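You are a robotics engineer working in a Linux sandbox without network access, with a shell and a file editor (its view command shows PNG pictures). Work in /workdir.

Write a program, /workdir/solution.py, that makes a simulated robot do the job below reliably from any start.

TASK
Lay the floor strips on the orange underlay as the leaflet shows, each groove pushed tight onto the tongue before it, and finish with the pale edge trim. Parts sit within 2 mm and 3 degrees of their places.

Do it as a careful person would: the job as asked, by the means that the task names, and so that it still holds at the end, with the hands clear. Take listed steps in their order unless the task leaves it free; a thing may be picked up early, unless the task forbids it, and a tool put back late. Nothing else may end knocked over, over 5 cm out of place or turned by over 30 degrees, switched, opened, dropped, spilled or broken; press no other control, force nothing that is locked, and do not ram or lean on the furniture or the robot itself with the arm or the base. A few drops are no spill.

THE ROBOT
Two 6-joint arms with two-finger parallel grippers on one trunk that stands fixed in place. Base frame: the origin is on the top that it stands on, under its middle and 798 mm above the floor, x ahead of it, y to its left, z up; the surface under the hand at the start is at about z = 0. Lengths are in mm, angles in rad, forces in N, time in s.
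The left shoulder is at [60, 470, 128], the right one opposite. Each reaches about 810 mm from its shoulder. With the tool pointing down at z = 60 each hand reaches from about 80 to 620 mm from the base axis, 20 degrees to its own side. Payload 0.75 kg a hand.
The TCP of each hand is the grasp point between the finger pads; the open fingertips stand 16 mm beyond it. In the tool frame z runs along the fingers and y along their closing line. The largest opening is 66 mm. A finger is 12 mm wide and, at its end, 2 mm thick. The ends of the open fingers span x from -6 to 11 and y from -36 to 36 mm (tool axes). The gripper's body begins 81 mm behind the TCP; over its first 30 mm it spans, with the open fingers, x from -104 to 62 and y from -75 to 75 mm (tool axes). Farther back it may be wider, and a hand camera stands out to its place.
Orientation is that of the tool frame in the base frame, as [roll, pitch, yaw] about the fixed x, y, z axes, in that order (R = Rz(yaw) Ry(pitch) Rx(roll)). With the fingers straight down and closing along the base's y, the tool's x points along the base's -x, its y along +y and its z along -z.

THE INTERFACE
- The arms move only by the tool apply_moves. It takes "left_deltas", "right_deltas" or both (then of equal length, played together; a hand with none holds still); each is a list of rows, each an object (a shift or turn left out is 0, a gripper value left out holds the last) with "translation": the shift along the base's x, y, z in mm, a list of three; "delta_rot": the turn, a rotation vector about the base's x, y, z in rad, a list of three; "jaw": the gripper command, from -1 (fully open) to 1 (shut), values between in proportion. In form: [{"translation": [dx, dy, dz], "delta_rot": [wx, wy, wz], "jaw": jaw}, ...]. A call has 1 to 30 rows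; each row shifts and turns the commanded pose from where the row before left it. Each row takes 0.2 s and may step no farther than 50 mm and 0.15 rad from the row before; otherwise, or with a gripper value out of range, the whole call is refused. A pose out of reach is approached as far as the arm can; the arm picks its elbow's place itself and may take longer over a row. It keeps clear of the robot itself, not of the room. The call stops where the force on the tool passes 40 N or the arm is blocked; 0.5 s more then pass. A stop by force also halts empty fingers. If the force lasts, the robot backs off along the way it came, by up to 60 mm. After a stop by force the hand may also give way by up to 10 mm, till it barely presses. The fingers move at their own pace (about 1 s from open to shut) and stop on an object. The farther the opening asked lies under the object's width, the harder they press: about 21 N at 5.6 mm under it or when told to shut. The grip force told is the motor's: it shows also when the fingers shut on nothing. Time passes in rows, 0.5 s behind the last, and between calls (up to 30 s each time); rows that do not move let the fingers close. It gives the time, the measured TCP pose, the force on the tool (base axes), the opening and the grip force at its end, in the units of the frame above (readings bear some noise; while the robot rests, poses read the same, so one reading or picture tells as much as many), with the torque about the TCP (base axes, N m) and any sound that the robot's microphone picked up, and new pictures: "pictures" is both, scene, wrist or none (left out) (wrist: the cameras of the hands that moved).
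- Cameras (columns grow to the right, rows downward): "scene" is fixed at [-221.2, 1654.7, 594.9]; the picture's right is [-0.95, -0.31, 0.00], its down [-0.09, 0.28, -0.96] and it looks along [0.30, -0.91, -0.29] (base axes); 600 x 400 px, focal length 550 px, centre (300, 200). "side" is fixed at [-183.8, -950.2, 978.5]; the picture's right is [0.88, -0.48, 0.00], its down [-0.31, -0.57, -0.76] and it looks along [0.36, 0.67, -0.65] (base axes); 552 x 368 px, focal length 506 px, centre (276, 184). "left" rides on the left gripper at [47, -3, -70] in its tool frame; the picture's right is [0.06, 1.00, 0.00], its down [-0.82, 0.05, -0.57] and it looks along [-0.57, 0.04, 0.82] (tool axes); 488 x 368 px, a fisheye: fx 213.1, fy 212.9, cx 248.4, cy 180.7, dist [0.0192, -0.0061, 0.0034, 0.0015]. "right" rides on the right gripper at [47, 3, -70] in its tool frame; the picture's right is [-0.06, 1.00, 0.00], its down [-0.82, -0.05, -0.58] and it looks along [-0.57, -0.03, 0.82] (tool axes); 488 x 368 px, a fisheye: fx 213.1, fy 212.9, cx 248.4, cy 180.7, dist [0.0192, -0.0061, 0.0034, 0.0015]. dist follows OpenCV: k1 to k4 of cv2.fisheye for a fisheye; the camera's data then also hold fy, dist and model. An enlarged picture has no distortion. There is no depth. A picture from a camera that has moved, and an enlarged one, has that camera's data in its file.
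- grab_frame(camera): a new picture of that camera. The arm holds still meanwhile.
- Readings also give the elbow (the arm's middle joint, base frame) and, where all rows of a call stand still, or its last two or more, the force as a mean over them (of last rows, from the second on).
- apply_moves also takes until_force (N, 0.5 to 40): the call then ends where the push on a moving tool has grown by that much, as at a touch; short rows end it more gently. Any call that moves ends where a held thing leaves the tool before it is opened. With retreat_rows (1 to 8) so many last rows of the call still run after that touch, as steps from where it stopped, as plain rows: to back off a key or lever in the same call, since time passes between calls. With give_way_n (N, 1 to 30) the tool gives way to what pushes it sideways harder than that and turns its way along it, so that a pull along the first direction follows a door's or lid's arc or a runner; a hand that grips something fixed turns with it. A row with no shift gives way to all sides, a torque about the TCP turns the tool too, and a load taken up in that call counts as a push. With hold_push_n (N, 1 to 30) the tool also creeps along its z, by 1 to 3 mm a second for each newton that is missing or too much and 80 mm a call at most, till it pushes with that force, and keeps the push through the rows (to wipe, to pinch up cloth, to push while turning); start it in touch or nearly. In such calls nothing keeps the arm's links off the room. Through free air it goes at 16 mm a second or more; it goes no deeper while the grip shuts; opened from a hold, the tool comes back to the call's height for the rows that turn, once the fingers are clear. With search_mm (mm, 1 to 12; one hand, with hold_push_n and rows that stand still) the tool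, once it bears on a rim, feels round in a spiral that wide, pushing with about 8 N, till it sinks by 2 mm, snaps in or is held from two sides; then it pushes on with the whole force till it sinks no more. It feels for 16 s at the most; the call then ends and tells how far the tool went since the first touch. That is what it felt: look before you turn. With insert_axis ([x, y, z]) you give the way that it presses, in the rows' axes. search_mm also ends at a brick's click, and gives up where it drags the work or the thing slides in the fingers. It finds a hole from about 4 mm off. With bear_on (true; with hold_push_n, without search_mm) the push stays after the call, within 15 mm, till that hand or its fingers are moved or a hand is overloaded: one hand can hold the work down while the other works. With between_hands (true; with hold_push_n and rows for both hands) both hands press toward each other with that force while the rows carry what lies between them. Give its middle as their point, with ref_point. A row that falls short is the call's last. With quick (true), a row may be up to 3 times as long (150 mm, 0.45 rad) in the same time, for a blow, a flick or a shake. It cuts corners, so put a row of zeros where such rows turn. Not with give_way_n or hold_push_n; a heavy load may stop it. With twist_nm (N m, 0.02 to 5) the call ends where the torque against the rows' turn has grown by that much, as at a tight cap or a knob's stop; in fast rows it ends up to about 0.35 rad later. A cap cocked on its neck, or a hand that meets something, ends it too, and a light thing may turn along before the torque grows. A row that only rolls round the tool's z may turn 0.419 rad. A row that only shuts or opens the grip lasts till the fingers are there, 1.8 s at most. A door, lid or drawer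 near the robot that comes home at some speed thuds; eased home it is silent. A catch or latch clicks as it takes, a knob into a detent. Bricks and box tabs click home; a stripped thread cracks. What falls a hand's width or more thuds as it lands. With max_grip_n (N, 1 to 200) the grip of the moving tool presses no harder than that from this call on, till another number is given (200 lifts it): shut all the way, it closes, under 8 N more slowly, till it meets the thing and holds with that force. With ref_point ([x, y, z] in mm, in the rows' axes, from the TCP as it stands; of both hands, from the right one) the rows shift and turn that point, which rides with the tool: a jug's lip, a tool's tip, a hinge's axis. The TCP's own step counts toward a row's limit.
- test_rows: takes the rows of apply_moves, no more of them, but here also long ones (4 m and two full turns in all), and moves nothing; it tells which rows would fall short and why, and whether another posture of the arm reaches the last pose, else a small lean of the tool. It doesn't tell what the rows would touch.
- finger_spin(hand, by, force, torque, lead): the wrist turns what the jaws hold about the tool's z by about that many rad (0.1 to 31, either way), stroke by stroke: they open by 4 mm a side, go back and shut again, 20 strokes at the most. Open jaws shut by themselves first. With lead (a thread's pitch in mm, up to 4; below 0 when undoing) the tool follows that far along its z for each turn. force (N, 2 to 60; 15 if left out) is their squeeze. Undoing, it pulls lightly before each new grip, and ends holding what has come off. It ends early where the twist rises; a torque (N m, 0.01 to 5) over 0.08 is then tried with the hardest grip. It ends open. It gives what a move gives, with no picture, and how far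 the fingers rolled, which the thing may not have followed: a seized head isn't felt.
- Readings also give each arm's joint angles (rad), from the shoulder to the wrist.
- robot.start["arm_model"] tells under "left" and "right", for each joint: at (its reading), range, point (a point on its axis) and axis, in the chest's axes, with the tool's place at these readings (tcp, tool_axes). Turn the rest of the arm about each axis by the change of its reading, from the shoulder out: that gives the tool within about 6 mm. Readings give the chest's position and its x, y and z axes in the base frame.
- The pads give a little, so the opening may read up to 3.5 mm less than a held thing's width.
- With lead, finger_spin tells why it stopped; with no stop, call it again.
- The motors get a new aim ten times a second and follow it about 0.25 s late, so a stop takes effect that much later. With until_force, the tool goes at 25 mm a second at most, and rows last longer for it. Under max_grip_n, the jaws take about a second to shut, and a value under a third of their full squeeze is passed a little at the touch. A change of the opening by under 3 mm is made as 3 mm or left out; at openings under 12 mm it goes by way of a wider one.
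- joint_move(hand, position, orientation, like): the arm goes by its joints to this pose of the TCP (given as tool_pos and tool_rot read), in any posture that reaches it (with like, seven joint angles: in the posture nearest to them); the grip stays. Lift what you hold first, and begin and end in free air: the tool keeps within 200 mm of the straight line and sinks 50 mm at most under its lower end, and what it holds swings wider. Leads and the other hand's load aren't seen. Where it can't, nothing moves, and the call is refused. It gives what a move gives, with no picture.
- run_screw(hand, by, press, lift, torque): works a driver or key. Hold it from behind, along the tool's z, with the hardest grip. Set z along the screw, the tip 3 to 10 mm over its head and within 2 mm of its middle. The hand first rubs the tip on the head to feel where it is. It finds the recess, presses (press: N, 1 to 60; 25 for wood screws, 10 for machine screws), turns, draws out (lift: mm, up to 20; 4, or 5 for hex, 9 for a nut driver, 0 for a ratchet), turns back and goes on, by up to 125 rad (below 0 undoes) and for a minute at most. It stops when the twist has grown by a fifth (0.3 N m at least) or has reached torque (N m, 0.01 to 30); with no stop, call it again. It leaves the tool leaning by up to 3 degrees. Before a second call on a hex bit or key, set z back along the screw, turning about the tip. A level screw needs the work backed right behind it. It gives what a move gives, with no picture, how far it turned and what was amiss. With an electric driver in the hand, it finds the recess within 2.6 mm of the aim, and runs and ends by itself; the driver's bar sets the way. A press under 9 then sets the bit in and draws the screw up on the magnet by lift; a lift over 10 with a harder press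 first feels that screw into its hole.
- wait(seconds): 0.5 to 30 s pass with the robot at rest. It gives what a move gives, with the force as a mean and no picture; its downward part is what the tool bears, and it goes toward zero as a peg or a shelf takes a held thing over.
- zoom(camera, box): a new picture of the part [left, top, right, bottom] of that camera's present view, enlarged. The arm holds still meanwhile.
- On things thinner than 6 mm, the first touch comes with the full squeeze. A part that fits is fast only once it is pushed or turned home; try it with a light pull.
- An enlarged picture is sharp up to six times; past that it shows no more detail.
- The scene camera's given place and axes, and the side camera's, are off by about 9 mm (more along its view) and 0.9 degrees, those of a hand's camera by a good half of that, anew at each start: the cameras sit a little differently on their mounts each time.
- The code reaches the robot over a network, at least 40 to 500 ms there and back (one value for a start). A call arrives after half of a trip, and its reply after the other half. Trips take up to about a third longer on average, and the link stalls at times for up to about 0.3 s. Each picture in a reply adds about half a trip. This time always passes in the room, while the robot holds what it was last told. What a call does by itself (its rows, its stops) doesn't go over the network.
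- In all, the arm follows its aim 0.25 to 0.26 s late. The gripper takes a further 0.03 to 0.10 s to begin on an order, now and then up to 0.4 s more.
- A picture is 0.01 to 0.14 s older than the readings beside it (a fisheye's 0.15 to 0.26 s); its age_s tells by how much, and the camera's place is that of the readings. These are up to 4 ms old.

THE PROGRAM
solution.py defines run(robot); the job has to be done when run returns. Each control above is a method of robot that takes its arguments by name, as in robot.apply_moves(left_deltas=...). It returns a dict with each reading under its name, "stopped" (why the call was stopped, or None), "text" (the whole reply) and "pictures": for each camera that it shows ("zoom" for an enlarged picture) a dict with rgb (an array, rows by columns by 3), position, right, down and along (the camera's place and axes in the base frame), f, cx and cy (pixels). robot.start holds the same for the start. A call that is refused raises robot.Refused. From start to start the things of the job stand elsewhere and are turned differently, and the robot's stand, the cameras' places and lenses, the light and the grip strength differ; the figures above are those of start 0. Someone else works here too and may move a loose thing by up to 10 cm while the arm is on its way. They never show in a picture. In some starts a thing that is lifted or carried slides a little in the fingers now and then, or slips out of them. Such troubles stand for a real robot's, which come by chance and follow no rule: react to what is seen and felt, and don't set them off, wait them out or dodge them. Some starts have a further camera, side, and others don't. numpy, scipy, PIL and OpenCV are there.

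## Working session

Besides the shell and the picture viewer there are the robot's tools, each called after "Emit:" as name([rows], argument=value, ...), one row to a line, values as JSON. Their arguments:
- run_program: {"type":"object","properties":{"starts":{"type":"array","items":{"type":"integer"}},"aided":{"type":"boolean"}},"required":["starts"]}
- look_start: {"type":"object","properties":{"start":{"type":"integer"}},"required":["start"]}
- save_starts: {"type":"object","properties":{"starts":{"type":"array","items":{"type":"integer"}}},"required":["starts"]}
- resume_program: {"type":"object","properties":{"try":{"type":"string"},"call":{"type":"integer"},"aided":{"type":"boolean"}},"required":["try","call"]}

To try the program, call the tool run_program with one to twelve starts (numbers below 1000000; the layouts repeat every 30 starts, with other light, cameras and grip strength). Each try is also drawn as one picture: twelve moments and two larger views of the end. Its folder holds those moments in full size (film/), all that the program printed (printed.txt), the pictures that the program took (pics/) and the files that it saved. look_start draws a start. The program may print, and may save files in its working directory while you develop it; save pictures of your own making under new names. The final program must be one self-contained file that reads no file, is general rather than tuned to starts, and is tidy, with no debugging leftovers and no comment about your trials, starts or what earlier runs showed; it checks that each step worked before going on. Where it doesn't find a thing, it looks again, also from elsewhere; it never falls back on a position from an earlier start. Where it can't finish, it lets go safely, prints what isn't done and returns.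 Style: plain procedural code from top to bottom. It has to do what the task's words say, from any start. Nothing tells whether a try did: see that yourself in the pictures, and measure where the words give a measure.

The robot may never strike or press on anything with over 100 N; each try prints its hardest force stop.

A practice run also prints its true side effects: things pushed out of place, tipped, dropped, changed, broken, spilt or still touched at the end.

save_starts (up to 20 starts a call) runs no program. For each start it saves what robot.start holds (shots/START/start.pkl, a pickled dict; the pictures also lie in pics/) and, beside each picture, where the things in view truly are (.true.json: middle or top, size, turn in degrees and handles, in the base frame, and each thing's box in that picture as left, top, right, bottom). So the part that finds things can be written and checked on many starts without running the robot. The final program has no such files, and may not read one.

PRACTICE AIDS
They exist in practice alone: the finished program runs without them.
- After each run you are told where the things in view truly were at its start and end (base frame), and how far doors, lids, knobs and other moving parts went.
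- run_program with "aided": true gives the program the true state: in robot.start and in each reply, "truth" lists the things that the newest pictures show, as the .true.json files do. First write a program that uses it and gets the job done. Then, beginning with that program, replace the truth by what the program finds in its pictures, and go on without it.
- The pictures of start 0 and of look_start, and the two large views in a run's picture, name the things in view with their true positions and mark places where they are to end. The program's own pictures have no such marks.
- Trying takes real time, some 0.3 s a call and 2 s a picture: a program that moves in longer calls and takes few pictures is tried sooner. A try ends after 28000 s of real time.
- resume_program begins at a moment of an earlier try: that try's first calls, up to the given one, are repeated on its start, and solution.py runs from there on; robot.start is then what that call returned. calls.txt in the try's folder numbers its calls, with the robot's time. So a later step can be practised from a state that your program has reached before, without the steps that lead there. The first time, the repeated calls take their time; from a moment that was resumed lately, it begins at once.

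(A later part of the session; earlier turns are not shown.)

```bash
cd /workdir && cat src/h_work.py; cat dev/hook_log.py dev/hook_drop.py dev/lg.py dev/ed.py dev/fin.py dev/chk.py dev/s2.py
```

```text
# ---------------------------------------------------------------- handling a part

def holds(job, hand, kind):
    return WIDTH[kind] - 8 < opening(job, hand) < WIDTH[kind] + TONGUE[kind] + 4


def pick(job, hand, part, grip):
    """Takes a part up.  Gives the pose of the TCP in the part's frame, or None if the hand is empty."""
    kind = part["kind"]
    if not travel(job, hand, shift(z=THICK + 12) @ part["pose"] @ grip, open_width(kind)):
        return None
    fit = fit_part(look(job, hand), kind, part["pose"], np.multiply(KNOWN, (0.3 if kind == "trim" else 1, 1, 1, 1, 1, 1)))
    if not fit["pinned"] or np.abs(difference(part["pose"], fit["pose"])[:3]).max() > 9:
        return None
    goal = fit["pose"] @ grip
    if abs(difference(tool(job, hand), goal)[1]) > 2.5:
        settle(job, hand, shift(z=THICK + 6) @ goal)
    if not move(job, hand, shift(z=7) @ goal, 8) or tool(job, hand)[2, 3] > goal[2, 3] + 11:
        return None
    shove(job, hand, BELOW, 3, 9, 3, 5)
    if tool(job, hand)[2, 3] > goal[2, 3] + 6:
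        return None
    set_jaws(job, hand, 0)
    if not holds(job, hand, kind):
        set_jaws(job, hand, open_width(kind))
        return None
    x, _, z, _, pitch, _ = difference(fit["pose"], tool(job, hand) @ np.linalg.inv(grip))
    return shift(x, 0, z) @ turn(y=pitch) @ grip


def hover(job, hand, place, grip, target):
    """Carries the part to above a pose in the bay, and looks how it sits in the fingers and where the bay is.

    Gives the grip as it now is, or None if the part is gone.
    """
    kind = place["kind"]
    for _ in range(2):
        arrived = travel(job, hand, raised(job["bay"] @ target @ grip))
        if not holds(job, hand, kind):
            return None
        if arrived:
            break
    view, fits = look(job, hand), []
    for angle in (0, -0.15, 0.15, -0.3, 0.3, -0.45, 0.45):
        pivot = view["tool"] @ shift(z=8) @ turn(y=angle) @ shift(z=-8)
        fits.append(fit_part(view, kind, pivot @ np.linalg.inv(grip), (3, 1, 2.5, 0.015, 0.04, 0.015)))
        fits[-1]["merit"] -= 2.5 * (angle != 0)
    fit = max(fits, key=lambda fit: fit["merit"])
    hide(view, carry(fit["pose"], part_box(kind, 2)))
    follow_bay(job, view, place)
    return np.linalg.inv(fit["pose"]) @ view["tool"] if fit["pinned"] else grip


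def release(job, hand, kind):
    """Lets go of a part and lifts the hand off it."""
    set_jaws(job, hand, open_width(kind) - 4)
    move(job, hand, shift(z=30) @ tool(job, hand), 12)


def rest(job, hand, place, grip, spot):
    """Puts the held part down on a resting place.  Gives the pose in which it was left, or None if it fell."""
    grip = hover(job, hand, place, grip, spot)
    if grip is None:
        return None
    goal = job["bay"] @ spot @ grip
    if move(job, hand, shift(z=12) @ goal, 15):
        move(job, hand, shift(z=-1.5) @ goal, 5, touching=True)
    if not holds(job, hand, place["kind"]):
        return None
    pose = level(tool(job, hand) @ np.linalg.inv(grip), UNDERLAY_Z + spot[2, 3])
    release(job, hand, place["kind"])
    return pose


def insert(job, hand, place, grip):
    """Lowers the held part into its row and slides it up to the rail or its neighbour; tells whether it lies flat there."""
    home, goal = job["bay"] @ place["pose"], job["bay"] @ entry(place) @ grip
    if strain(hand, goal, open_width(place["kind"]) - 5, bodies(job)) > 25:
        return False
    if not (settle(job, hand, shift(z=18) @ goal) and move(job, hand, goal, 6) and tool(job, hand)[2, 3] < goal[2, 3] + 4):
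        return False
    if not (holds(job, hand, place["kind"]) and shove(job, hand, -home[:3, 0], 4, 18, 3.2, 6)):
        return False
    pressed = difference(home, job["arms"][hand]["goal"] @ np.linalg.inv(grip))[0]
    for ease, depth in ((1, 2.5), (2.5, 7), (3, 12)):
        move(job, hand, home @ shift(pressed + ease, -SET_BACK, -depth) @ grip, 4, touching=True)
        x, _, z, _, _, _ = difference(home, tool(job, hand) @ np.linalg.inv(grip))
        if z < 3 or job["reply"][hand + "_wrist_force"][2] > 12:
            break
    return holds(job, hand, place["kind"]) and z < 4 and abs(x) < 8


def bring(job, hand, part, place, grip, spot):
    """Takes the held part to its row or, if told so or if it won't go in, to a resting place, and lets go of it.

    Updates the part's pose; tells whether it was left in its row.
    """
    kind = part["kind"]
    for _ in range(3 * (spot is None)):
        seen = hover(job, hand, place, grip, entry(place))
        if seen is None:
            break
        grip = seen
        if insert(job, hand, place, grip):
            release(job, hand, kind)
            part.update(pose=job["bay"] @ place["pose"] @ shift(-1, -SET_BACK), sided=False)
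            return True
    if spot is None and holds(job, hand, kind):
        spot = min(resting_places(job, part, place), key=lambda spot: strain(hand, job["bay"] @ spot @ grip, open_width(kind), bodies(job)))
    pose = rest(job, hand, place, grip, spot) if holds(job, hand, kind) else None
    if pose is None:
        pose = tool(job, hand) @ np.linalg.inv(grip)
        part.update(pose=level(pose, (UNDERLAY_Z if in_bay(job, pose) else BOARD_Z) + THICK), sided=False, score=0.0)
    else:
        part["pose"] = pose
    return False


def lies_in_row(job, place, part):
    """Whether a part lies flat before its place, ready to be pushed home."""
    x, y, z, roll, pitch, yaw = difference(job["bay"] @ place["pose"], part["pose"])
    return abs(x) < 5 and -SET_BACK - 12 < y < 4 and z + abs(pitch) * LENGTH[part["kind"]] / 2 < 8 and max(abs(roll), abs(yaw)) < 0.12


def look_back(job, hand, part):
    """Looks how a part that was just let go has come to lie; tells whether it was seen."""
    move(job, hand, raised(tool(job, hand)), width=66)
    fit = fit_part(look(job, hand), part["kind"], part["pose"], (2.5, 3, 2, 0.015, 0.03, 0.04))
    part["pose"] = fit["pose"]
    return fit["pinned"]


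def push(job, place, x, gap, firmness):
    """Pushes with the shut fingers on the front of a part, x from its middle, that lies about gap before its place."""
    x = np.clip(x, 14 - LENGTH[place["kind"]] / 2, LENGTH[place["kind"]] / 2 - 14)
    _, hand, touch = pusher(job, working_hand(job), place, x)
    start = job["bay"] @ place["pose"] @ shift(y=-gap - 8) @ touch
    if travel(job, hand, shift(z=22) @ start, 0) and settle(job, hand, start, 8):
        shove(job, hand, job["bay"][:3, 1], gap + 4, gap + 14, 8 * firmness, 5 * firmness)
        move(job, hand, shift(*-6 * job["bay"][:3, 1]) @ tool(job, hand))


def push_home(job, place, part):
    """Pushes a part's groove onto the tongue before it, harder each time and where it gapes most, till the seam is tight.

    Gives the gap that is left, or None if the part is no longer seen in its row.
    """
    gap, x = -difference(job["bay"] @ place["pose"], part["pose"])[1], 0.0
    for firmness in (1, 1.3, 1.7, 2):
        push(job, place, 0.6 * x, gap, firmness)
        seen = seam_gap(job, place, part)
        if not seen:
            return None
        gap, x = seen
        if gap < TIGHT:
            break
    return gap


def tighten(job):
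    """Checks every seam of the finished floor, and pushes on the trim where one has opened.  Gives the rows that still gape."""
    trim = job["laid"][-1]
    rows = {place["row"]: dict(trim, pose=shift(y=place["front"] + TONGUE["long"] - WIDTH["trim"] / 2, z=THICK)) for place in job["laid"]}
    for firmness in (1.3, 2, None):
        gaps = {row: widest_gap(job, place) for row, place in rows.items()}
        gaps = {row: seen for row, seen in gaps.items() if not seen or seen[0] >= TIGHT}
        rows = {row: rows[row] for row in gaps}
        for seen in filter(None, gaps.values()) if firmness else ():
            push(job, trim, 0.8 * seen[1], 0.0, firmness)
    return list(rows)


def next_part(job, kind, doubts):
    """The loose part of a kind to take next, or None.  One in the bay goes first, and one that gave trouble last."""
    def cost(part):
        ease = min(holding_costs(hand, kind, part["pose"], bodies(job, part)).min() for hand in HANDS)
        trouble = sum(apart(part["pose"], pose) < 20 for pose in doubts)
        return np.inf if trouble > 3 else min(ease, 40) + 25 * trouble - 20 * (part["score"] or 5) - 100 * in_bay(job, part["pose"])

    stock = [part for part in job["loose"] if part["kind"] == kind and cost(part) < np.inf]
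    return min(stock, key=cost, default=None)


def lay(job, place):
    """Fetches a part of the right kind and lays it in a place; tells whether it did."""
    doubts = []
    for _ in range(20):
        part = next_part(job, place["kind"], doubts)
        if part is None:
            doubts = doubts[::2]
            survey(job, min(HANDS, key=lambda hand: job["arms"][hand]["surveys"]))
            continue
        if not (part["sided"] or examine(job, part)):
            doubts.append(part["pose"])
            continue
        if not lies_in_row(job, place, part):
            route = plan(job, part, place)
            grip = pick(job, route[0], part, route[1]) if route else None
            if grip is None:
                doubts.append(part["pose"])
                part["sided"] = False
                continue
            hand, _, spot = route
            forget(job, part)
            if not (bring(job, hand, part, place, grip, spot) and look_back(job, hand, part) and lies_in_row(job, place, part)):
                job["loose"].append(part)
                continue
        forget(job, part)
        gap = push_home(job, place, part)
        if gap is not None and gap < 3:
            return True
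        part["sided"] = False
        job["loose"].append(part)
    return False


def run(robot):
    job = {"robot": robot, "reply": robot.start, "bay": None, "loose": [], "laid": [], "arms": {}}
    for hand in HANDS:
        job["arms"][hand] = {"hand": hand, "offsets": np.zeros(6), "mount_error": np.eye(4), "lead": np.zeros((2, 6)),
                             "command": read_pose(robot.start, hand), "goal": read_pose(robot.start, hand), "known": False,
                             "parked": False, "surveys": 0, "wood": np.array([0.43, 0.43])}
    if measure_bay(job):
        for hand in HANDS[::-1]:
            survey(job, hand)
        for place in places():
            if not lay(job, place):
                break
            job["laid"].append(place)
        else:
            for row in tighten(job):
                print(f"Not done: the seam behind row {row} was not seen to be tight.")
    else:
        print("Not done: the sample bay was not found.")
    for hand in HANDS:
        park(job, hand)
    for place in places()[len(job["laid"]):]:
        print(f"Not done: the {place['kind']} part of row {place['row']} is not in its place.")




# ======================= development only
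import pickle, time, traceback
OUT = open('out.txt', 'w'); LOG = []; DEV = {'stack': []}
np.set_printoptions(precision=1, suppress=True, linewidth=200)
def say(*a): print('t%.0f' % DEV['job']['reply']['t'] if 'job' in DEV else '', *a, file=OUT, flush=True)
def six(d): return np.array(d) * [1, 1, 1, 57.3, 57.3, 57.3]
def short(x):
    if isinstance(x, np.ndarray) and x.shape == (4, 4): return '[%.1f %.1f %.1f y%.0f]' % (*x[:3, 3], np.degrees(heading(x)))
    if isinstance(x, dict): return '{%s %s%s}' % (x.get('kind', ''), short(x['pose']) if 'pose' in x else '', ' s%.2f' % x['score'] if 'score' in x else '')
    if isinstance(x, (tuple, list)): return '(' + ' '.join(short(y) for y in x[:4]) + ')'
    if isinstance(x, float): return '%.2f' % x
    return str(x)
def pack(view):
    v = {k: x for k, x in view.items() if k not in ('image', 'clear')}
    v['picture'] = dict(view['picture'], rgb=cv2.imencode('.png', view['picture']['rgb'])[1]); v['clear'] = cv2.imencode('.png', view['clear'])[1]
    return v
def record(tag, view, **kw):
    job = DEV['job']
    LOG.append(dict(tag=tag, view=pack(view), t=job['reply']['t'], bay=job['bay'], laid=len(job['laid']), truth=DEV.get('truth'), call=DEV['calls'], fits=[],
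                    loose=[dict(p) for p in job['loose']], stack=list(DEV['stack']), **kw))
    with open('log.pk', 'ab') as f:
        if len(LOG) > 1: pickle.dump(LOG.pop(0), f)
    DEV['n'] = DEV.get('n', -1) + 1
def trace(name):
    f = globals()[name]
    def g(*a, **k):
        DEV['job'] = a[0]; DEV['stack'].append(name); args = [short(x) for x in a[1:]]; t0 = time.process_time()
        r = f(*a, **k); DEV['stack'].pop()
        say(' ' * len(DEV['stack']) + name, *args, '->', short(r), '#%d v%d cpu%.0f' % (DEV['calls'], DEV.get('n', -1), time.process_time() - t0)); return r
    globals()[name] = g
for name in TRACED if 'TRACED' in globals() else 'find_bay measure_bay survey examine plan pick hover rest insert bring look_back push widest_gap tighten touch_underlay push_home lay seam_gap tongue_side groove_side'.split():
    if name in globals(): trace(name)
_look, _enlarge, _move, _play, _fit_part, _follow_bay, _survey, _run = look, enlarge, move, play, fit_part, follow_bay, survey, run
def look(job, hand):
    v = _look(job, hand); record(DEV['stack'][-1] if DEV['stack'] else '', v, hand=hand); return v
def enlarge(job, view, points):
    v = _enlarge(job, view, points); record('zoom', v, hand=v['hand']); return v
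def play(job, hand, rows):
    ok = _play(job, hand, rows)
    if not ok: say('   STOP', job['reply']['stopped'], [l for l in job['reply']['text'].split('\n') if 'reach' in l], short(tool(job, hand)), 'op', opening(job, hand))
    return ok
def move(job, hand, goal, step=35.0, touching=False, width=None):
    ok = _move(job, hand, goal, step, touching, width)
    if DEV['stack'] and DEV['stack'][-1] in ('pick', 'insert', 'push', 'touch_underlay', 'rest', 'drag') and goal[2, 3] < 80:
        e = (tool(job, hand) - goal)[:3, 3]
        if DEV['stack'][-1] != 'pick': e = e @ job['bay'][:3, :3]
        say('      .', hand[0], 'T' if touching else 'f', goal[:3, 3], 'err', e, six(difference(goal, tool(job, hand)))[3:], 'F', np.array(job['reply'][hand + '_wrist_force']) @ job['bay'][:3, :3], 'op', opening(job, hand))
    return ok
def fit_part(view, kind, pose, *a, **k):
    r = _fit_part(view, kind, pose, *a, **k)
    if DEV['stack'] and DEV['stack'][-1] in ('pick', 'hover', 'look_back', 'seam_gap', 'tongue_side', 'groove_side'):
        say('      . fit', six(difference(pose, r['pose'])), 's%.2f m%.1f' % (r['score'], r['merit']), r['pinned']); LOG[-1]['fits'].append(dict(r, guess=pose))
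    return r
def follow_bay(job, view, place):
    b = job['bay']; r = _follow_bay(job, view, place); say('      . bay', six(difference(b, job['bay']))[[0, 1, 5]], r); return r
def survey(job, hand):
    _survey(job, hand); say('   loose', *['%s%.2f(%d,%d,%d)' % (p['kind'][0], p['score'], *p['pose'][:3, 3]) for p in job['loose']])
class Spy:
    def __init__(self, robot): self.robot = robot; self.start = robot.start; self.Refused = robot.Refused; DEV['calls'] = 0
    def __getattr__(self, name):
        def call(**k):
            r = getattr(self.robot, name)(**k); DEV['calls'] += 1
            if r.get('truth') is not None and name == 'grab_frame': DEV['truth'] = r['truth']
            if r.get('sound') or 'thud' in r.get('text', ''): say('   SOUND', r.get('sound'), [l for l in r['text'].split('\n') if 'thud' in l])
            return r
        return call
def run(robot):
    try: _run(Spy(robot))
    except Exception: say(traceback.format_exc()); print(traceback.format_exc()[-600:])
    say('END cpu', time.process_time())
    with open('log.pk', 'ab') as f:
        for e in LOG: pickle.dump(e, f)


def true_parts(truth):
    out = []
    for t in truth:
        if 'strip' in t['name'] or 'trim' in t['name']:
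            k = 'trim' if 'trim' in t['name'] else t['name'].split()[0]
            out.append(({'kind': k, 'pose': shift(*t['centre']) @ turn(z=np.radians(t['yaw'] - 90)) @ shift(0, TONGUE[k] / 2, 7.5), 'score': 1.0, 'sided': False}, t))
    return out
def edge_spot(job, rng):
    u, w = rng.uniform(-1, 1), rng.normal(0, 14); front = places()[len(job['laid'])]['front']
    x, y = [(150 * u, 130 + w), (150 * u, -132 + w), (152 + w, 130 * u), (-152 + w, 130 * u), (130 * u, front + w), (152 + w, 130 * u), (-152 + w, 130 * u)][rng.integers(7)]
    return job['bay'] @ shift(x, y) @ turn(z=rng.integers(4) * np.pi / 2 + rng.normal(0, .35))
_lay = lay
def lay(job, place):
    rng = DEV.setdefault('rng', np.random.default_rng(int(job['bay'][0, 3] * 1000)))
    DEV['job'] = job
    if len(job['laid']) < DEV.setdefault('first', rng.integers(1, 5)): return _lay(job, place)
    for n in range(16):
        stock = [p for p in job['loose'] if p['score'] > .6 and (p['kind'] != 'trim' or rng.random() < .5)]
        if not stock: break
        part = stock[rng.integers(len(stock))]
        if not examine(job, part): forget(job, part); continue
        forget(job, part); kind = part['kind']
        costs = {h: holding_costs(h, kind, part['pose'], bodies(job)) + [c for c, _ in grips(kind)] for h in HANDS}
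        hand = min(HANDS, key=lambda h: costs[h].min())
        if costs[hand].min() > 12: continue
        grip = pick(job, hand, part, grips(kind)[costs[hand].argmin()][1])
        if grip is None: continue
        for _ in range(300):
            goal = raised(edge_spot(job, rng) @ grip); a = rng.uniform(0, 6.3); way = shift(35 * np.cos(a), 35 * np.sin(a))
            if reachable(hand, way @ goal) and reachable(hand, np.linalg.inv(way) @ goal): break
        travel(job, hand, np.linalg.inv(way) @ goal)
        move(job, hand, way @ goal, 15, width=66)
        DEV['stack'].append('drop%d' % n)
        mid = (goal @ np.linalg.inv(grip))[:3, 3]
        for yaw in (0, 2.1, -2.1):
            if look_at(job, HANDS, (mid[0], mid[1], 40), 130, [yaw, yaw + .4, yaw - .4]): LOG[-1].update(kind=kind, mid=mid)
        DEV['stack'].pop()
        near = [(p, t) for p, t in true_parts(DEV['truth']) if p['kind'] == kind and t['centre'] not in DEV.setdefault('old', [])
                and not any(apart(p['pose'], q['pose']) < 12 for q in job['loose']) and not any(apart(p['pose'], job['bay'] @ q['pose']) < 8 and t['tilt'] < 2 and t['centre'][2] < 42 for q in job['laid'])]
        if near:
            p, t = min(near, key=lambda e: np.linalg.norm(e[0]['pose'][:2, 3] - mid[:2])); LOG[-1]['fell'] = t
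            say('FELL', n, kind, t['centre'], t['yaw'], 'tilt', t['tilt'], 'bay', difference(job['bay'], p['pose'])[:2], 'off %.0f' % np.linalg.norm(p['pose'][:2, 3] - mid[:2]))
            if t['tilt'] < 12: job['loose'].append(p)
            else: DEV['old'].append(t['centre'])
    return False
import sys,time,pickle,glob; sys.path.insert(0,'/workdir/dev')
from data import grid
for f in sorted(glob.glob('/workdir/src/[a-h]_*.py')): exec(open(f).read())
np.set_printoptions(precision=2,suppress=True,linewidth=200)
def six(d): return np.array(d)*[1,1,1,57.3,57.3,57.3]
def log(run):
    import os
    d=glob.glob(f'/workdir/runs/{run}')[0]
    if os.path.exists(d+'/log.pkl'): return pickle.load(open(d+'/log.pkl','rb'))
    L=[];f=open(d+'/log.pk','rb')
    while True:
        try: L.append(pickle.load(f))
        except EOFError: return L
def V(e):
    v=dict(e['view']);v['picture']=dict(v['picture'],rgb=cv2.imdecode(v['picture']['rgb'],1));v['clear']=cv2.imdecode(v['clear'],0)
    v['image']=cv2.GaussianBlur(v['picture']['rgb'].astype(np.float32),(0,0),.7);return v
def show(v,items=(),k=1,gain=None,txt=''):
    im=v['picture']['rgb'].copy()
    if gain: im=np.clip(255*(im/255.)**gain,0,255).astype(np.uint8)
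    im[v['clear']==0]=im[v['clear']==0]*.7+[0,0,50]
    if k!=1: im=cv2.resize(im,None,fx=k,fy=k,interpolation=cv2.INTER_CUBIC)
    for pose,sites,col in items:
        for q in project(v,carry(pose,sites[:,:3])): cv2.circle(im,(int((q[0]+.5)*k*16),int((q[1]+.5)*k*16)),20,col,-1,cv2.LINE_AA,4)
    cv2.putText(im,txt,(4,14),0,.5,(255,255,255));return im
import re
def sub(f,a,b):
    f='/workdir/src/'+f; s=open(f).read(); assert s.count(a)==1,(f,a,s.count(a)); open(f,'w').write(s.replace(a,b))
def redef(f,name,text):
    """replace a whole top-level function (text='' deletes it)"""
    f='/workdir/src/'+f; s=open(f).read()
    m=re.search(r'^def %s\(.*?(?=^\S|\Z)'%name,s,re.S|re.M); assert m,name
    open(f,'w').write(s[:m.start()]+(text.strip('\n')+'\n\n\n' if text else '')+s[m.end():])
from t11 import *
def truth_parts(T):
    b=[t for t in T if 'bay' in t['name']][0]
    bay=shift(*b['centre'][:2],UNDERLAY_Z)@turn(z=np.radians(b['yaw']))
    return bay,[(kind_of(t),ppose(t),t) for t in T if 'strip' in t['name'] or 'trim' in t['name']]
if __name__=='__main__':
  for d in sorted(glob.glob('/workdir/runs/%s*'%sys.argv[1])):
    L=log(d.split('/')[-1]);T=[e['truth'] for e in L if e['truth']]
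    if len(sys.argv)>2: print(T[-1][:2])
    bay,P=truth_parts(T[-1]);s=''
    for pl in places():
        ds=[six(difference(bay@pl['pose'],p)) for k,p,t in P if k==pl['kind']]
        if not ds: s+=' ?';continue
        dd=min(ds,key=lambda x:np.hypot(*x[:2]))
        s+=' (%.1f %.1f %.1f)'%(dd[0],dd[1],dd[5]) if np.hypot(*dd[:2])<20 else ' -'
    print(d[-3:],s)
import sys,glob,re
for d in sorted(glob.glob('/workdir/runs/%s_start*'%sys.argv[1])):
    L=open(d+'/out.txt').read().split('\n');T=[l for l in L if '  . ' not in l]
    def n(f,r): return sum(1 for l in T if re.search(r' %s .*-> %s'%(f,r),l))
    print(d.split('/')[-1],T[-2][:24],'| laid',n('lay','True'),'surv',n('survey',''),'exF',n('examine','False'),'planN',n('plan','None'),'pickN',n('pick','None'),'drop',n('hover','None'),'insF',n('insert','False'),'rest',n('rest',''),'push',n('push',''),'seamN',n('seam_gap','None'),'gap>',n('widest_gap','\((0\.(4[89]|[5-9])|[1-9])'),'STOP',sum('STOP' in l for l in T),'bayF',sum('. bay' in l and 'False' in l for l in L),'TB' if any('Traceback' in l for l in L) else '')
from fin import *
ims=[]
for a in sys.argv[1:]:
    r,i=a.rsplit(':',1);L=log('*'+r)
    for i in map(int,i.split(',')):
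        e=L[i];v=V(e);items=[]
        if e['fits']:
            f=max(e['fits'],key=lambda f:f['merit']);items=[(f['pose'],part_sites(v,f['kind'],f['pose'])[0],(0,255,255))]
        if e['truth'] and e['tag']!='zoom':
            near=sorted([t for t in e['truth'] if 'strip' in t['name'] or 'trim' in t['name']],key=lambda t:np.linalg.norm(t['centre'][:2]-v['tool'][:2,3]))[:2]
            print(r,i,e['tag'],v['tool'][:3,3].round(),[(t['name'][:4],t['centre'],t['yaw'],t['tilt']) for t in near])
        im=show(v,items,1.3,.8,'%s %d %s'%(r,i,e['tag']));o=np.zeros((478,634,3),np.uint8);im=im[:478,:634];o[:im.shape[0],:im.shape[1]]=im;ims.append(o)
grid(ims,3 if len(ims)>4 else 2)
```

```bash
cd /workdir && grep -h FELL runs/021*/out.txt | cut -c1-150; python3 -W ignore dev/chk.py 021; head -150 runs/021_start151/out.txt | cut -c1-170
```

```text
t347 FELL 0 long [327.0, -102.0, 65.0] 103.0 tilt 16 bay [ 73.5 100.6] off 38
t389 FELL 1 short [201.0, 64.0, 17.0] -109.0 tilt 2 bay [201.8 -59. ] off 53
t425 FELL 2 long [326.0, -92.0, 63.0] 96.0 tilt 15 bay [74.3 90.5] off 45
t466 FELL 3 short [269.0, 96.0, 46.0] -78.0 tilt 9 bay [132.9 -91.8] off 45
t507 FELL 4 short [501.0, 145.0, 37.0] -159.0 tilt 8 bay [ -95.6 -145.3] off 26
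t543 FELL 5 short [275.0, 63.0, 45.0] -55.0 tilt 8 bay [125.6 -59.3] off 43
t576 FELL 6 short [281.0, 61.0, 45.0] -48.0 tilt 7 bay [119.3 -57.5] off 32
t620 FELL 7 trim [328.0, 106.0, 49.0] -99.0 tilt 20 bay [  74.6 -105. ] off 15
t655 FELL 8 short [278.0, 158.0, 44.0] -178.0 tilt 90 bay [ 127.7 -156.2] off 54
t731 FELL 9 short [276.0, 144.0, 43.0] 169.0 tilt 61 bay [ 129.5 -142.8] off 13
t354 FELL 0 long [393.0, -196.0, 45.0] 107.0 tilt 20 bay [161.5  43.3] off 35
t399 FELL 1 short [305.0, 137.0, 44.0] 144.0 tilt 17 bay [-169.1  -51.5] off 36
t437 FELL 2 short [295.0, 74.0, 43.0] 64.0 tilt 11 bay [-106.8  -57.3] off 41
t481 FELL 3 short [379.0, 74.0, 55.0] 22.0 tilt 0 bay [-106.9   27.9] off 33
t528 FELL 4 long [387.0, -216.0, 31.0] -87.0 tilt 168 bay [186.4  38.5] off 77
t586 FELL 5 trim [249.0, 61.0, 45.0] 161.0 tilt 3 bay [ -90.8 -104.2] off 31
t625 FELL 6 long [175.0, -8.0, 12.0] -5.0 tilt 12 bay [ -20.4 -174.5] off 56
t677 FELL 8 short [419.0, 84.0, 55.0] 71.0 tilt 0 bay [-118.9   66.2] off 20
t721 FELL 9 short [274.0, 131.0, 65.0] -108.0 tilt 6 bay [-158.8  -81.1] off 19
t768 FELL 10 trim [285.0, 148.0, 40.0] 61.0 tilt 20 bay [-178.3  -69.6] off 43
t869 FELL 12 short [259.0, 102.0, 45.0] 84.0 tilt 15 bay [-134.4  -94.6] off 33
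t914 FELL 13 long [332.0, -166.0, 47.0] -170.0 tilt 6 bay [135.3 -19.9] off 23
t966 FELL 14 short [257.0, 100.0, 45.0] 84.0 tilt 14 bay [-132.4  -96.6] off 23
t1004 FELL 15 long [184.0, -107.0, 31.0] 85.0 tilt 19 bay [  75.8 -166.2] off 36
t424 FELL 0 short [179.0, 36.0, 14.0] -26.0 tilt 11 bay [-190.3   30.6] off 23
t468 FELL 1 short [293.0, 49.0, 55.0] -102.0 tilt 0 bay [-80.2  50.1] off 38
t554 FELL 3 long [238.0, -45.0, 47.0] 82.0 tilt 6 bay [-127.9  -42.6] off 18
t599 FELL 4 short [252.0, -12.0, 60.0] 161.0 tilt 8 bay [-118.9  -10.6] off 29
t647 FELL 5 trim [185.0, 77.0, 43.0] 99.0 tilt 17 bay [-189.6   72.8] off 36
t692 FELL 6 long [200.0, 22.0, 45.0] -104.0 tilt 32 bay [-171.2   16.6] off 30
t738 FELL 7 short [282.0, 28.0, 72.0] -12.0 tilt 4 bay [-86.9  30.5] off 41
t775 FELL 8 short [295.0, 43.0, 55.0] -94.0 tilt 0 bay [-77.4  44.2] off 56
t821 FELL 9 long [481.0, -146.0, 43.0] 11.0 tilt 11 bay [ 123.9 -128. ] off 34
t910 FELL 12 long [471.0, -137.0, 45.0] 69.0 tilt 4 bay [ 111.6 -118. ] off 40
t952 FELL 13 long [239.0, -46.0, 47.0] 84.0 tilt 6 bay [-126.9  -43.5] off 47
t184 FELL 0 short [287.0, 161.0, 17.0] 108.0 tilt 0 bay [-192.5  -71.3] off 31
t222 FELL 1 long [262.0, -72.0, 40.0] -99.0 tilt 0 bay [ 45.5 -94.5] off 26
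t263 FELL 2 long [206.0, -220.0, 27.0] 37.0 tilt 20 bay [ 189.9 -147.2] off 62
t311 FELL 3 long [434.0, -191.0, 49.0] 4.0 tilt 15 bay [160.8  81.1] off 32
t356 FELL 4 short [233.0, 82.0, 44.0] 3.0 tilt 7 bay [-110.9 -121.6] off 36
t456 FELL 6 short [219.0, 79.0, 59.0] 99.0 tilt 7 bay [-110.2 -138.5] off 40
t495 FELL 7 long [270.0, -166.0, 47.0] 71.0 tilt 10 bay [134.6 -84.7] off 27
t528 FELL 8 short [318.0, 88.0, 44.0] 109.0 tilt 9 bay [-119.7  -39.9] off 48
t570 FELL 9 long [288.0, -138.0, 57.0] -160.0 tilt 14 bay [109.7 -70.1] off 33
t612 FELL 10 short [392.0, 80.0, 53.0] 173.0 tilt 16 bay [-110.1   32.5] off 27
t663 FELL 11 long [296.0, -118.0, 47.0] -98.0 tilt 25 bay [ 91.3 -60.2] off 52
t709 FELL 12 short [233.0, 87.0, 44.0] 0.0 tilt 8 bay [-115.8 -121.6] off 26
t742 FELL 13 short [448.0, 94.0, 62.0] 0.0 tilt 23 bay [-124.1   93.4] off 22
t783 FELL 14 short [389.0, 79.0, 54.0] 171.0 tilt 24 bay [-109.1   29.5] off 38
t381 FELL 0 short [361.0, 119.0, 17.0] -77.0 tilt 180 bay [ -75.8 -173.7] off 60
t430 FELL 1 short [209.0, 94.0, 27.0] -83.0 tilt 36 bay [  77.2 -154. ] off 39
t466 FELL 2 short [311.0, 6.0, 40.0] 86.0 tilt 0 bay [-21.7 -67.5] off 30
t502 FELL 3 short [211.0, 96.0, 27.0] -78.0 tilt 37 bay [  74.9 -156. ] off 13
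t540 FELL 4 long [487.0, -142.0, 38.0] 94.0 tilt 18 bay [-192.1   86.5] off 30
t342 FELL 0 short [303.0, 141.0, 26.0] -8.0 tilt 15 bay [ 32.1 172.6] off 31
t390 FELL 1 long [428.0, -208.0, 26.0] -83.0 tilt 158 bay [ 126.5 -187.2] off 68
t437 FELL 2 short [366.0, -11.0, 48.0] 28.0 tilt 13 bay [82.6 17.6] off 43
t484 FELL 3 short [280.0, 49.0, 62.0] 6.0 tilt 13 bay [ 1.9 83.3] off 35
t533 FELL 4 long [300.0, -211.0, 29.0] -70.0 tilt 15 bay [  -0.8 -179.9] off 40
021_start151 t734 END cpu 47.43477538 | laid 4 surv 2 exF 0 planN 0 pickN 0 drop 0 insF 0 rest 0 push 4 seamN 0 gap> 0 STOP 0 bayF 0 
021_start152 t1008 END cpu 75.4638190 | laid 3 surv 2 exF 1 planN 0 pickN 2 drop 0 insF 0 rest 0 push 3 seamN 0 gap> 0 STOP 1 bayF 0 
021_start154 t968 END cpu 43.96315434 | laid 4 surv 2 exF 0 planN 0 pickN 3 drop 0 insF 0 rest 0 push 4 seamN 0 gap> 0 STOP 0 bayF 0 
021_start157 t786 END cpu 64.89259184 | laid 1 surv 2 exF 1 planN 0 pickN 0 drop 0 insF 0 rest 0 push 1 seamN 0 gap> 0 STOP 0 bayF 0 
021_start159 t544 END cpu 29.36349597 | laid 4 surv 2 exF 0 planN 0 pickN 0 drop 0 insF 0 rest 1 push 4 seamN 0 gap> 0 STOP 0 bayF 0 
021_start161 t557 END cpu 30.63816291 | laid 3 surv 2 exF 0 planN 0 pickN 1 drop 0 insF 0 rest 0 push 3 seamN 0 gap> 0 STOP 0 bayF 0 
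t4  find_bay right 87.00 (330 0) -> ({ } [403.5 -5.8 23.4 y179]) #4 v0 cpu1
t25       . r f [371.3 -15.8  64. ] err [ 0.2 -0.1 -1.1] [ 0.3  0.1 -0.2] F [-0.3 -2.   2.4] op 0.0
t26       . r T [371.3 -15.8  56. ] err [-0.4 -0.1 -0.1] [ 0.2  0.1 -0.2] F [-1.2 -2.9  2.7] op 0.0
t27       . r T [371.3 -15.8  54. ] err [ 0.3  0.4 -2.3] [ 0.2  0.1 -0.2] F [-3.1 -4.4  4.3] op 0.0
t28       . r T [371.3 -15.8  52. ] err [ 0.3  0.4 -0.3] [ 0.2 -0.  -0.2] F [-2.6 -4.1  9.4] op 0.0
t29       . r T [371.3 -15.8  50. ] err [0.3 0.4 1.7] [ 0.1 -0.  -0.2] F [-2.  -3.7 12.4] op 0.0
t29  touch_underlay right -> ((right [ 1.   0.8  1.  -0.   1.4  1. ])) #20 v5 cpu0
t35  find_bay left 87.00 [400.    4.3] -> ({ } [400.3 -6.2 37.7 y179]) #24 v6 cpu1
t58       . l f [374.1  51.1  64. ] err [ 0.3 -0.1  1.9] [ 0.2 -0.2  0.2] F [-1.4  1.1  3.2] op 0.0
t59       . l T [374.1  51.1  56. ] err [0.1 0.1 0.8] [ 0.2 -0.2  0.2] F [-1.6  1.6  2.3] op 0.0
t59       . l T [374.1  51.1  54. ] err [0.1 0.2 1.3] [ 0.2 -0.2  0.2] F [-1.   1.1  2.2] op 0.0
t60       . l T [374.1  51.1  52. ] err [-0.   0.2  1.4] [ 0.2 -0.2  0.2] F [-1.2  0.8  0.8] op 0.0
t61       . l T [374.1  51.1  50. ] err [0.1 0.1 0.4] [ 0.2 -0.2  0.2] F [-0.8  0.6  2.5] op 0.0
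t62       . l T [374.1  51.1  48. ] err [0.2 0.3 1. ] [ 0.2 -0.2  0.2] F [-1.6  1.7  1.8] op 0.0
t63       . l T [374.1  51.1  46. ] err [0.3 0.3 1.6] [ 0.2 -0.2  0.2] F [-1.4  1.8  3. ] op 0.0
t63       . l T [374.1  51.1  44. ] err [ 0.5 -0.2  2.3] [ 0.2 -0.2  0.2] F [-2.9  4.  14.2] op 0.0
t63  touch_underlay left -> ((left [-0.9  0.7  1.2 -0.   1.3 -0.9])) #43 v11 cpu0
t63 measure_bay -> True #43 v11 cpu5
t74 survey left -> None #50 v14 cpu4
t74    loose s0.83(512,326,24) s0.81(284,302,30) s0.75(392,372,25) t0.57(428,191,21) t0.48(441,160,30)
t85 survey right -> None #57 v17 cpu4
t85    loose s0.83(512,326,24) l0.82(294,-273,27) l0.82(483,-284,29) s0.81(284,302,30) l0.77(471,-391,28) s0.75(392,372,25) l0.74(295,-403,30) l0.73(294,-190,22) t0.57(42
t92       . fit [ 0.1  0.1  0.1 -0.3 -0.1 -0.1] s0.77 m36.8 True
t92       . fit [-0.2 -0.2 -0.2 -0.6 -0.2  0.2] s0.75 m31.9 True
t92       . fit [ 0.1  0.3 -0.9  0.1 -0.4  0. ] s0.51 m21.6 True
t92       . fit [ 0.1 -0.2 -1.4 -0.1  0.1  0.1] s0.51 m11.9 True
t92   tongue_side { } {long [294.4 -272.8 27.1 y-179] s1.00} -> True #60 v19 cpu0
t92  examine {long [294.7 -273.0 27.8 y-178] s0.82} -> True #60 v19 cpu2
t92  plan {long [294.2 -273.2 26.3 y-179] s1.00} {long [-70.0 69.5 15.0 y0]} -> (right [4.7 -2.5 2.5 y-0] None) #60 v19 cpu0
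t101       . r f [ 289.4 -270.8   55.7] err [ 0.1 -1.   0.7] [-0.1  0.1  0.2] F [-0.7 -0.9  2.5] op 61.9
t101       . fit [ 0.9 -0.3  0.   0.1 -1.5 -0.1] s0.55 m30.5 True
t103       . r f [ 288.5 -270.5   35.8] err [ 0.5 -1.   0.4] [ 0.2 -0.2  0.4] F [-0.4 -0.9  1.8] op 61.9
t104       . r T [ 288.5 -270.5   32.8] err [ 0.2 -0.5  0.2] [ 0.1 -0.   0.2] F [-1.5 -1.1  2.6] op 61.9
t104       . r T [ 288.5 -270.5   30.8] err [ 0.  -0.6  0.3] [ 0.2 -0.  -0. ] F [-0.4 -0.1  2.9] op 61.9
t105       . r T [ 288.5 -270.5   28.8] err [ 0.4 -0.5  0.3] [ 0.3  0.  -0.1] F [ 0.3 -0.9  3.4] op 61.9
t106       . r T [ 288.5 -270.5   26.8] err [ 0.4 -0.8  1.2] [ 0.2 -0.1  0.1] F [ 1.7 -1.  10.3] op 62.1
t107       . r T [ 288.5 -270.5   24.8] err [ 0.4 -0.7  3.2] [ 0.2 -0.2  0.1] F [ 5.4  2.2 15.5] op 62.2
t108  pick right {long [294.2 -273.2 26.3 y-179] s1.00} [4.7 -2.5 2.5 y-0] -> [3.7 -2.5 1.4 y-0] #70 v20 cpu0
t112       . fit [-0.4 -0.9 -2.  -0.2 -0.1 -0.3] s0.50 m18.3 True
t112       . fit [-0.2 -0.1 -0.7  1.3 -7.1 -0.4] s0.46 m12.7 False
t112       . fit [ 0.1 -0.7 -2.2  0.1  9.3  0. ] s0.48 m16.6 True
t112       . fit [ -0.8  -1.   -2.7   0.1 -18.   -0.3] s0.24 m8.8 True
t112       . fit [ 1.  -1.  -1.2  0.5 15.9 -0.2] s0.23 m10.5 True
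t112       . fit [ -1.2  -0.9  -3.3  -0.2 -28.2  -0.2] s0.22 m6.4 True
t112       . fit [ 4.3  0.4 -0.8 -0.2  0.2  0.1] s0.14 m-3.5 False
t112       . bay [ 0.5 -0.2  0.2] True
t112   hover right {long [-70.0 69.5 15.0 y0]} [3.7 -2.5 1.4 y-0] [-64.0 51.5 17.5 y0] -> [4.1 -1.6 3.4 y0] #73 v21 cpu0
t114       . r f [460.1 -49.5  70.9] err [ 0.6  0.9 -1.8] [0.1 0.  0.1] F [-2.2 -2.2  2. ] op 49.0
t115       . r f [460.1 -49.5  70.9] err [ 0.2  0.7 -2. ] [0.3 0.1 0. ] F [ 6.5  8.5 -1.6] op 49.0
t116       . r f [460.1 -49.5  52.9] err [-0.7  0.9 -0.6] [ 0.5 -0.1  0.1] F [-2.2 -1.4  2.5] op 49.0
t117       . r T [464.1 -49.5  52.9] err [-0.4  0.9 -0.2] [0.3 0.  0.1] F [ 6.2  7.6 -1.6] op 49.0
t118       . r T [466.1 -49.6  52.9] err [-0.3 -0.   0.3] [0.3 0.  0.1] F [ 8.   8.2 -1.5] op 49.0
t119       . r T [468.1 -49.6  52.9] err [ 1.5 -0.7  0. ] [0.4 0.2 0.2] F [ 9.   8.7 -0.4] op 49.0
t120       . r T [470.1 -49.6  52.9] err [ 3.4 -2.  -0.4] [0.4 0.4 0.3] F [11.9 10.4  0.1] op 49.0
t121       . r T [469.1 -49.6  47.9] err [ 2.6 -2.5  2.5] [ 0.1 -0.   0.5] F [ 1.1 -3.8 12.8] op 49.0
t121   insert right {long [-70.0 69.5 15.0 y0]} [4.1 -1.6 3.4 y0] -> True #81 v21 cpu0
t125  bring right {long [294.2 -273.2 26.3 y-179] s1.00} {long [-70.0 69.5 15.0 y0]} [3.7 -2.5 1.4 y-0] None -> True #83 v21 cpu0
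t126       . fit [ 0.3 -1.9 -0.4  0.3  0.9 -0.1] s0.54 m27.7 True
t126  look_back right {long [471.2 -51.2 47.0 y179] s1.00} -> True #85 v22 cpu0
t129       . r f [466.  -10.4  74.1] err [-0.   0.1  0.4] [ 0.1 -0.1 -0.3] F [-1.9 -1.4  2.1] op 0.0
t131       . r f [466.  -10.4  52.1] err [-0.2 -0.9  0. ] [-0.1  0.1 -0.3] F [-1.5 -1.6  2.6] op 0.0
t132       . r T [465.7 -34.3  52.1] err [ 1.1 -1.9  0.9] [-0.4 -0.2  0.4] F [-5.8 -8.2  0.5] op 0.0
t133       . r T [465.7 -36.3  52.1] err [ 1.  -1.6  1.5] [-0.4 -0.2  0.4] F [-6.1 -8.6  0.2] op 0.0
t134       . r T [465.6 -38.3  52.1] err [ 0.8 -2.   1.9] [-0.4 -0.2  0.3] F [-6.2 -9.1  0.3] op 0.0
t134       . r T [465.6 -40.3  52.1] err [ 0.8 -1.8  2.1] [-0.5 -0.2  0.4] F [-5.8 -8.3  0.4] op 0.0
t135       . r T [465.6 -42.3  52.1] err [ 0.9 -2.   2.3] [-0.5 -0.2  0.4] F [-5.6 -8.7  0.8] op 0.0
t136       . r T [465.6 -44.3  52.1] err [ 0.4 -1.9  2.5] [-0.6 -0.2  0.3] F [-6.  -8.2  1.1] op 0.0
t137       . r T [465.6 -46.3  52.1] err [ 0.2 -2.4  2.5] [-0.7 -0.4  0.5] F [-5.2 -7.9 -1.7] op 0.0
t138       . r T [465.5 -48.3  52.1] err [ 0.3 -4.3  2.7] [-0.7 -0.4  0.3] F [ -8.1 -11.2  -1.1] op 0.0
t139       . r T [465.5 -50.3  52.1] err [ 1.3 -5.6  4.1] [-0.8 -0.4  0.3] F [ -8.9 -14.   -0.2] op 0.0
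t140       . r f [464.4 -38.6  56.3] err [-0.4 -0.1  1. ] [-0.  0. -0.] F [ 5.8  6.4 -1. ] op 0.0
t140   push {long [-70.0 69.5 15.0 y0]} 0.00 19.88 1 -> None #98 v22 cpu0
t147    widest_gap {long [-70.0 69.5 15.0 y0]} -> (0.25 -18.33 { }) #101 v23 cpu0
t147       . bay [ 0.   0.5 -0.3] True
t147       . fit [-0.2  1.2 -1.3  1.1 -0.2  0.1] s0.67 m28.7 True
t147       . fit [-0.1 10.  -1.1  1.8  0.1  0.1] s0.69 m24.3 True
t147       . fit [-1.2  2.1  0.3  0.2  0.1  0.2] s0.23 m0.7 False
t147   seam_gap {long [-70.0 69.5 15.0 y0]} {long [470.9 -49.4 46.6 y179] s1.00} -> (0.25 -18.33) #101 v23 cpu0
t147  push_home {long [-70.0 69.5 15.0 y0]} {long [470.9 -49.4 46.6 y179] s1.00} -> 0.25 #101 v23 cpu0
t147 lay {long [-70.0 69.5 15.0 y0]} -> True #101 v23 cpu2
t149       . fit [-0.1  0.   0.1 -0.5  0.1 -0.1] s0.74 m31.0 True
t149       . fit [-0.1  0.4  0.4  0.7  0.5 -0.1] s0.67 m32.6 True
t149       . fit [-0.3 -1.3  0.7 -0.3 -0.   0.1] s0.51 m20.3 True
t149       . fit [-0.1  0.4  0.2 -0.3 -0.2  0.1] s0.51 m11.4 True
t149   tongue_side { } {long [483.6 -285.3 24.4 y-2] s1.00} -> True #104 v25 cpu0
t149  examine {long [483.8 -284.9 29.3 y179] s0.82} -> True #104 v25 cpu2
t149  plan {long [484.0 -284.5 25.5 y178] s1.00} {long [70.0 69.5 15.0 y0]} -> (right [-0.0 -2.5 2.0 y180] None) #104 v25 cpu0
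t154       . r f [ 484.  -282.    54.5] err [-0.5  0.8  0.6] [ 0.1 -0.   0.1] F [-1.2 -1.6  2.6] op 61.5
t154       . fit [ 0.6  0.7 -1.2  0.9  0.9 -0.2] s0.74 m35.3 True
t155       . r f [ 483.4 -282.6   33.3] err [0.1 0.5 0. ] [ 0.1 -0.2 -0. ] F [-1.1 -0.6  2.6] op 61.5
t156       . r T [ 483.4 -282.6   30.3] err [-0.   0.8  0.2] [ 0.  -0.1 -0. ] F [-1.8 -1.   2.6] op 61.5
t157       . r T [ 483.4 -282.6   28.3] err [-0.5  0.6 -0.2] [ 0.  -0.1 -0. ] F [-1.2 -0.3  2.2] op 61.5
t158       . r T [ 483.4 -282.6   26.3] err [-0.3  0.6 -0.1] [-0.  -0.1 -0. ] F [-1.7 -1.2  3.5] op 61.5
t158       . r T [ 483.4 -282.6   24.3] err [-0.3  0.7  1.8] [-0.  -0.1 -0. ] F [1.7 0.7 9. ] op 61.3
t160  pick right {long [484.0 -284.5 25.5 y178] s1.00} [-0.0 -2.5 2.0 y180] -> [-0.0 -2.5 1.3 y180] #113 v26 cpu0
t164       . fit [ 0.4  1.   1.1  0.9 -1.1  0.4] s0.47 m17.1 True
t164       . fit [1.2 1.1 1.4 0.5 7.8 0.4] s0.48 m14.3 True
t164       . fit [ 0.9  0.1 -0.7  0.3 -2.5 -0.8] s0.32 m14.0 False
t164       . fit [ 0.4  1.6  4.5  0.3 -0.4  4.2] s0.24 m6.4 False
t164       . fit [ -1.    0.2  -0.3   0.4 -11.3  -0.7] s0.36 m11.3 False
t164       . fit [-1.   0.4 -0.4 -0.2  1.8  5.9] s0.17 m5.9 False
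t164       . fit [  0.    0.3   0.4  -0.1 -20.   -0.5] s0.20 m7.3 True
t164       . bay [-0.1  0.1 -0.2] True
t164   hover right {long [70.0 69.5 15.0 y0]} [-0.0 -2.5 1.3 y180] [76.0 51.5 23.8 y0] -> [-0.4 -3.5 0.2 y180] #116 v27 cpu0
t166       . r f [324.4 -45.9  74. ] err [ 0.8  0.1 -2. ] [-0.2 -0.3  0.2] F [-0.6 -1.5  1.8] op 49.0
t167       . r f [324.4 -45.9  74. ] err [-0.1 -0.4 -1.1] [-0.2  0.  -0.1] F [-0.   1.  -4.4] op 49.0
t168       . r f [324.4 -45.9  56. ] err [-0.1  0.6 -1.1] [-0.1  0.2 -0.1] F [-0.2 -1.9  1.8] op 49.0
t169       . r T [328.4 -46.   56. ] err [-1.5  1.1  0.2] [-0.3 -0.1 -0. ] F [ 3.3  4.8 -0.1] op 49.0
t170       . r T [330.4 -46.   56. ] err [-1.   1.1  0.7] [-0.1 -0.2 -0.2] F [ 5.1  7.7 -1.3] op 48.9
t171       . r T [332.4 -46.1  56. ] err [0.1 0.2 1.1] [ 0.1 -0.2 -0.2] F [ 6.4  7.9 -1. ] op 48.9
t172       . r T [334.4 -46.1  56. ] err [ 2.  -0.6  0.9] [ 0.1 -0.3 -0. ] F [ 7.6  8.7 -0.9] op 49.0
t172       . r T [336.4 -46.1  56. ] err [ 3.8 -1.4  0.8] [ 0.1 -0.5 -0. ] F [ 8.3  7.1 -1. ] op 48.9
t174       . r T [335.4 -46.1  44.7] err [ 3.2 -1.4  4.6] [ 0.4 -0.4  0. ] F [-1.5 -5.8  3.2] op 48.9
t174   insert right {long [70.0 69.5 15.0 y0]} [-0.4 -3.5 0.2 y180] -> True #125 v27 cpu0
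t176  bring right {long [484.0 -284.5 25.5 y178] s1.00} {long [70.0 69.5 15.0 y0]} [-0.0 -2.5 1.3 y180] None -> True #127 v27 cpu0
t178       . fit [-0.1 -1.9 -0.1  0.9  0.5 -0.8] s0.82 m36.9 True
t178  look_back right {long [330.9 -49.5 47.0 y179] s1.00} -> True #129 v28 cpu0
t181       . r f [330.8  -7.2  74. ] err [-0.3  0.1  0. ] [-0.   0.1 -0. ] F [-1.2 -2.7  3.2] op 0.0
t182       . r f [330.8  -7.2  52. ] err [0.1 0.2 0.1] [-0.  -0.1  0. ] F [-1.  -0.9  2.2] op 0.0
t184       . r T [330.3 -31.1  52. ] err [-1.2 -0.5  0.4] [0.1 0.1 0.1] F [-4.7 -8.9 -0.3] op 0.0
t184       . r T [330.2 -33.1  52. ] err [-1.1 -0.5  1. ] [0.1 0.1 0.1] F [-4.8 -8.3 -0.5] op 0.0
t185       . r T [330.2 -35.1  52. ] err [-1.1 -0.6  1.3] [0.3 0.1 0.1] F [-4.3 -8.   0.7] op 0.0
t186       . r T [330.1 -37.1  52. ] err [-1.  -0.2  1.7] [0.3 0.1 0. ] F [-4.4 -9.1  0.1] op 0.0
t187       . r T [330.1 -39.1  52. ] err [-0.9 -0.3  2.1] [0.4 0.2 0. ] F [-4.  -8.2  0.8] op 0.0
t188       . r T [330.1 -41.1  52. ] err [-0.6 -1.3  1.8] [ 0.5  0.3 -0.1] F [ -3.7 -11.3   0.3] op 0.0
t188       . r T [330.  -43.1  52. ] err [-0.5 -3.2  1.8] [ 0.8  0.4 -0.4] F [ -5.  -12.4  -0.9] op 0.0
t189       . r T [330.  -45.1  52. ] err [-0.3 -5.3  2.4] [ 1.2  0.5 -0.5] F [ -7.8 -16.9  -1.2] op 0.0
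t190       . r f [330.6 -33.8  54.4] err [-0.  -0.8  1.5] [ 0.1  0.1 -0. ] F [ 4.5  6.7 -0.7] op 0.0
t190   push {long [70.0 69.5 15.0 y0]} 0.00 19.86 1 -> None #141 v28 cpu0
t193    widest_gap {long [70.0 69.5 15.0 y0]} -> (0.28 -55.00 { }) #144 v29 cpu0
t193       . bay [ 0.1 -0.3  0. ] True
t193       . fit [-1.4  1.1 -1.7  0.9 -0.1  0. ] s0.60 m28.1 True
t193       . fit [-1.4 10.2 -1.6  0.1 -0.1  0.2] s0.61 m24.6 True
t193       . fit [-2.5 -0.   0.6  0.3  0.1 -0.6] s0.23 m-1.4 False
t193   seam_gap {long [70.0 69.5 15.0 y0]} {long [331.1 -47.6 46.9 y178] s1.00} -> (0.28 -55.00) #144 v29 cpu0
t193  push_home {long [70.0 69.5 15.0 y0]} {long [331.1 -47.6 46.9 y178] s1.00} -> 0.28 #144 v29 cpu0
t193 lay {long [70.0 69.5 15.0 y0]} -> True #144 v29 cpu3
t199       . fit [ 0.  -0.   0.1 -0.2 -0.7  0.1] s0.78 m21.6 True
t199       . fit [ 0.1 -0.  -0.  -0.  -0.2  0. ] s0.80 m19.7 True
t199       . fit [ 0.2  0.2 -0.6  0.2  0.   0.1] s0.83 m24.2 True
t199       . fit [-0.3 -0.1 -0.7 -1.   0.3 -0. ] s0.86 m17.7 True
t199   tongue_side { } {short [514.4 329.0 24.1 y97] s1.00} -> True #148 v31 cpu0
t199  examine {short [512.2 327.0 24.1 y-83] s0.83} -> True #148 v31 cpu2
t199  plan {short [514.2 329.2 23.5 y97] s1.00} {short [-105.0 24.5 15.0 y0]} -> (left [20.4 -2.5 1.7 y-0] None) #148 v31 cpu0
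t204       . l f [514.  349.7  52.7] err [-0.7  0.3  0.6] [ 0.2 -0.   0.1] F [-0.7  0.6  2.5] op 61.9
t204       . fit [0.1 0.5 0.1 0.4 0.5 0.3] s0.79 m25.2 True
t206       . l f [513.4 349.8  32.5] err [-0.2 -0.3  0.1] [0.3 0.1 0.1] F [-0.3 -0.2  2.1] op 61.9
t207       . l T [513.4 349.8  29.5] err [0.2 0.1 1.6] [0.  0.1 0. ] F [-1.7 -0.3  2.2] op 61.9
t208       . l T [513.4 349.8  27.5] err [0.2 0.  1.2] [ 0.1  0.1 -0. ] F [-0.1 -1.   2.4] op 61.9
t209       . l T [513.4 349.8  25.5] err [ 0.6 -0.2  2.1] [-0.  -0.   0.1] F [-0.9 -1.8  5.4] op 62.1
```

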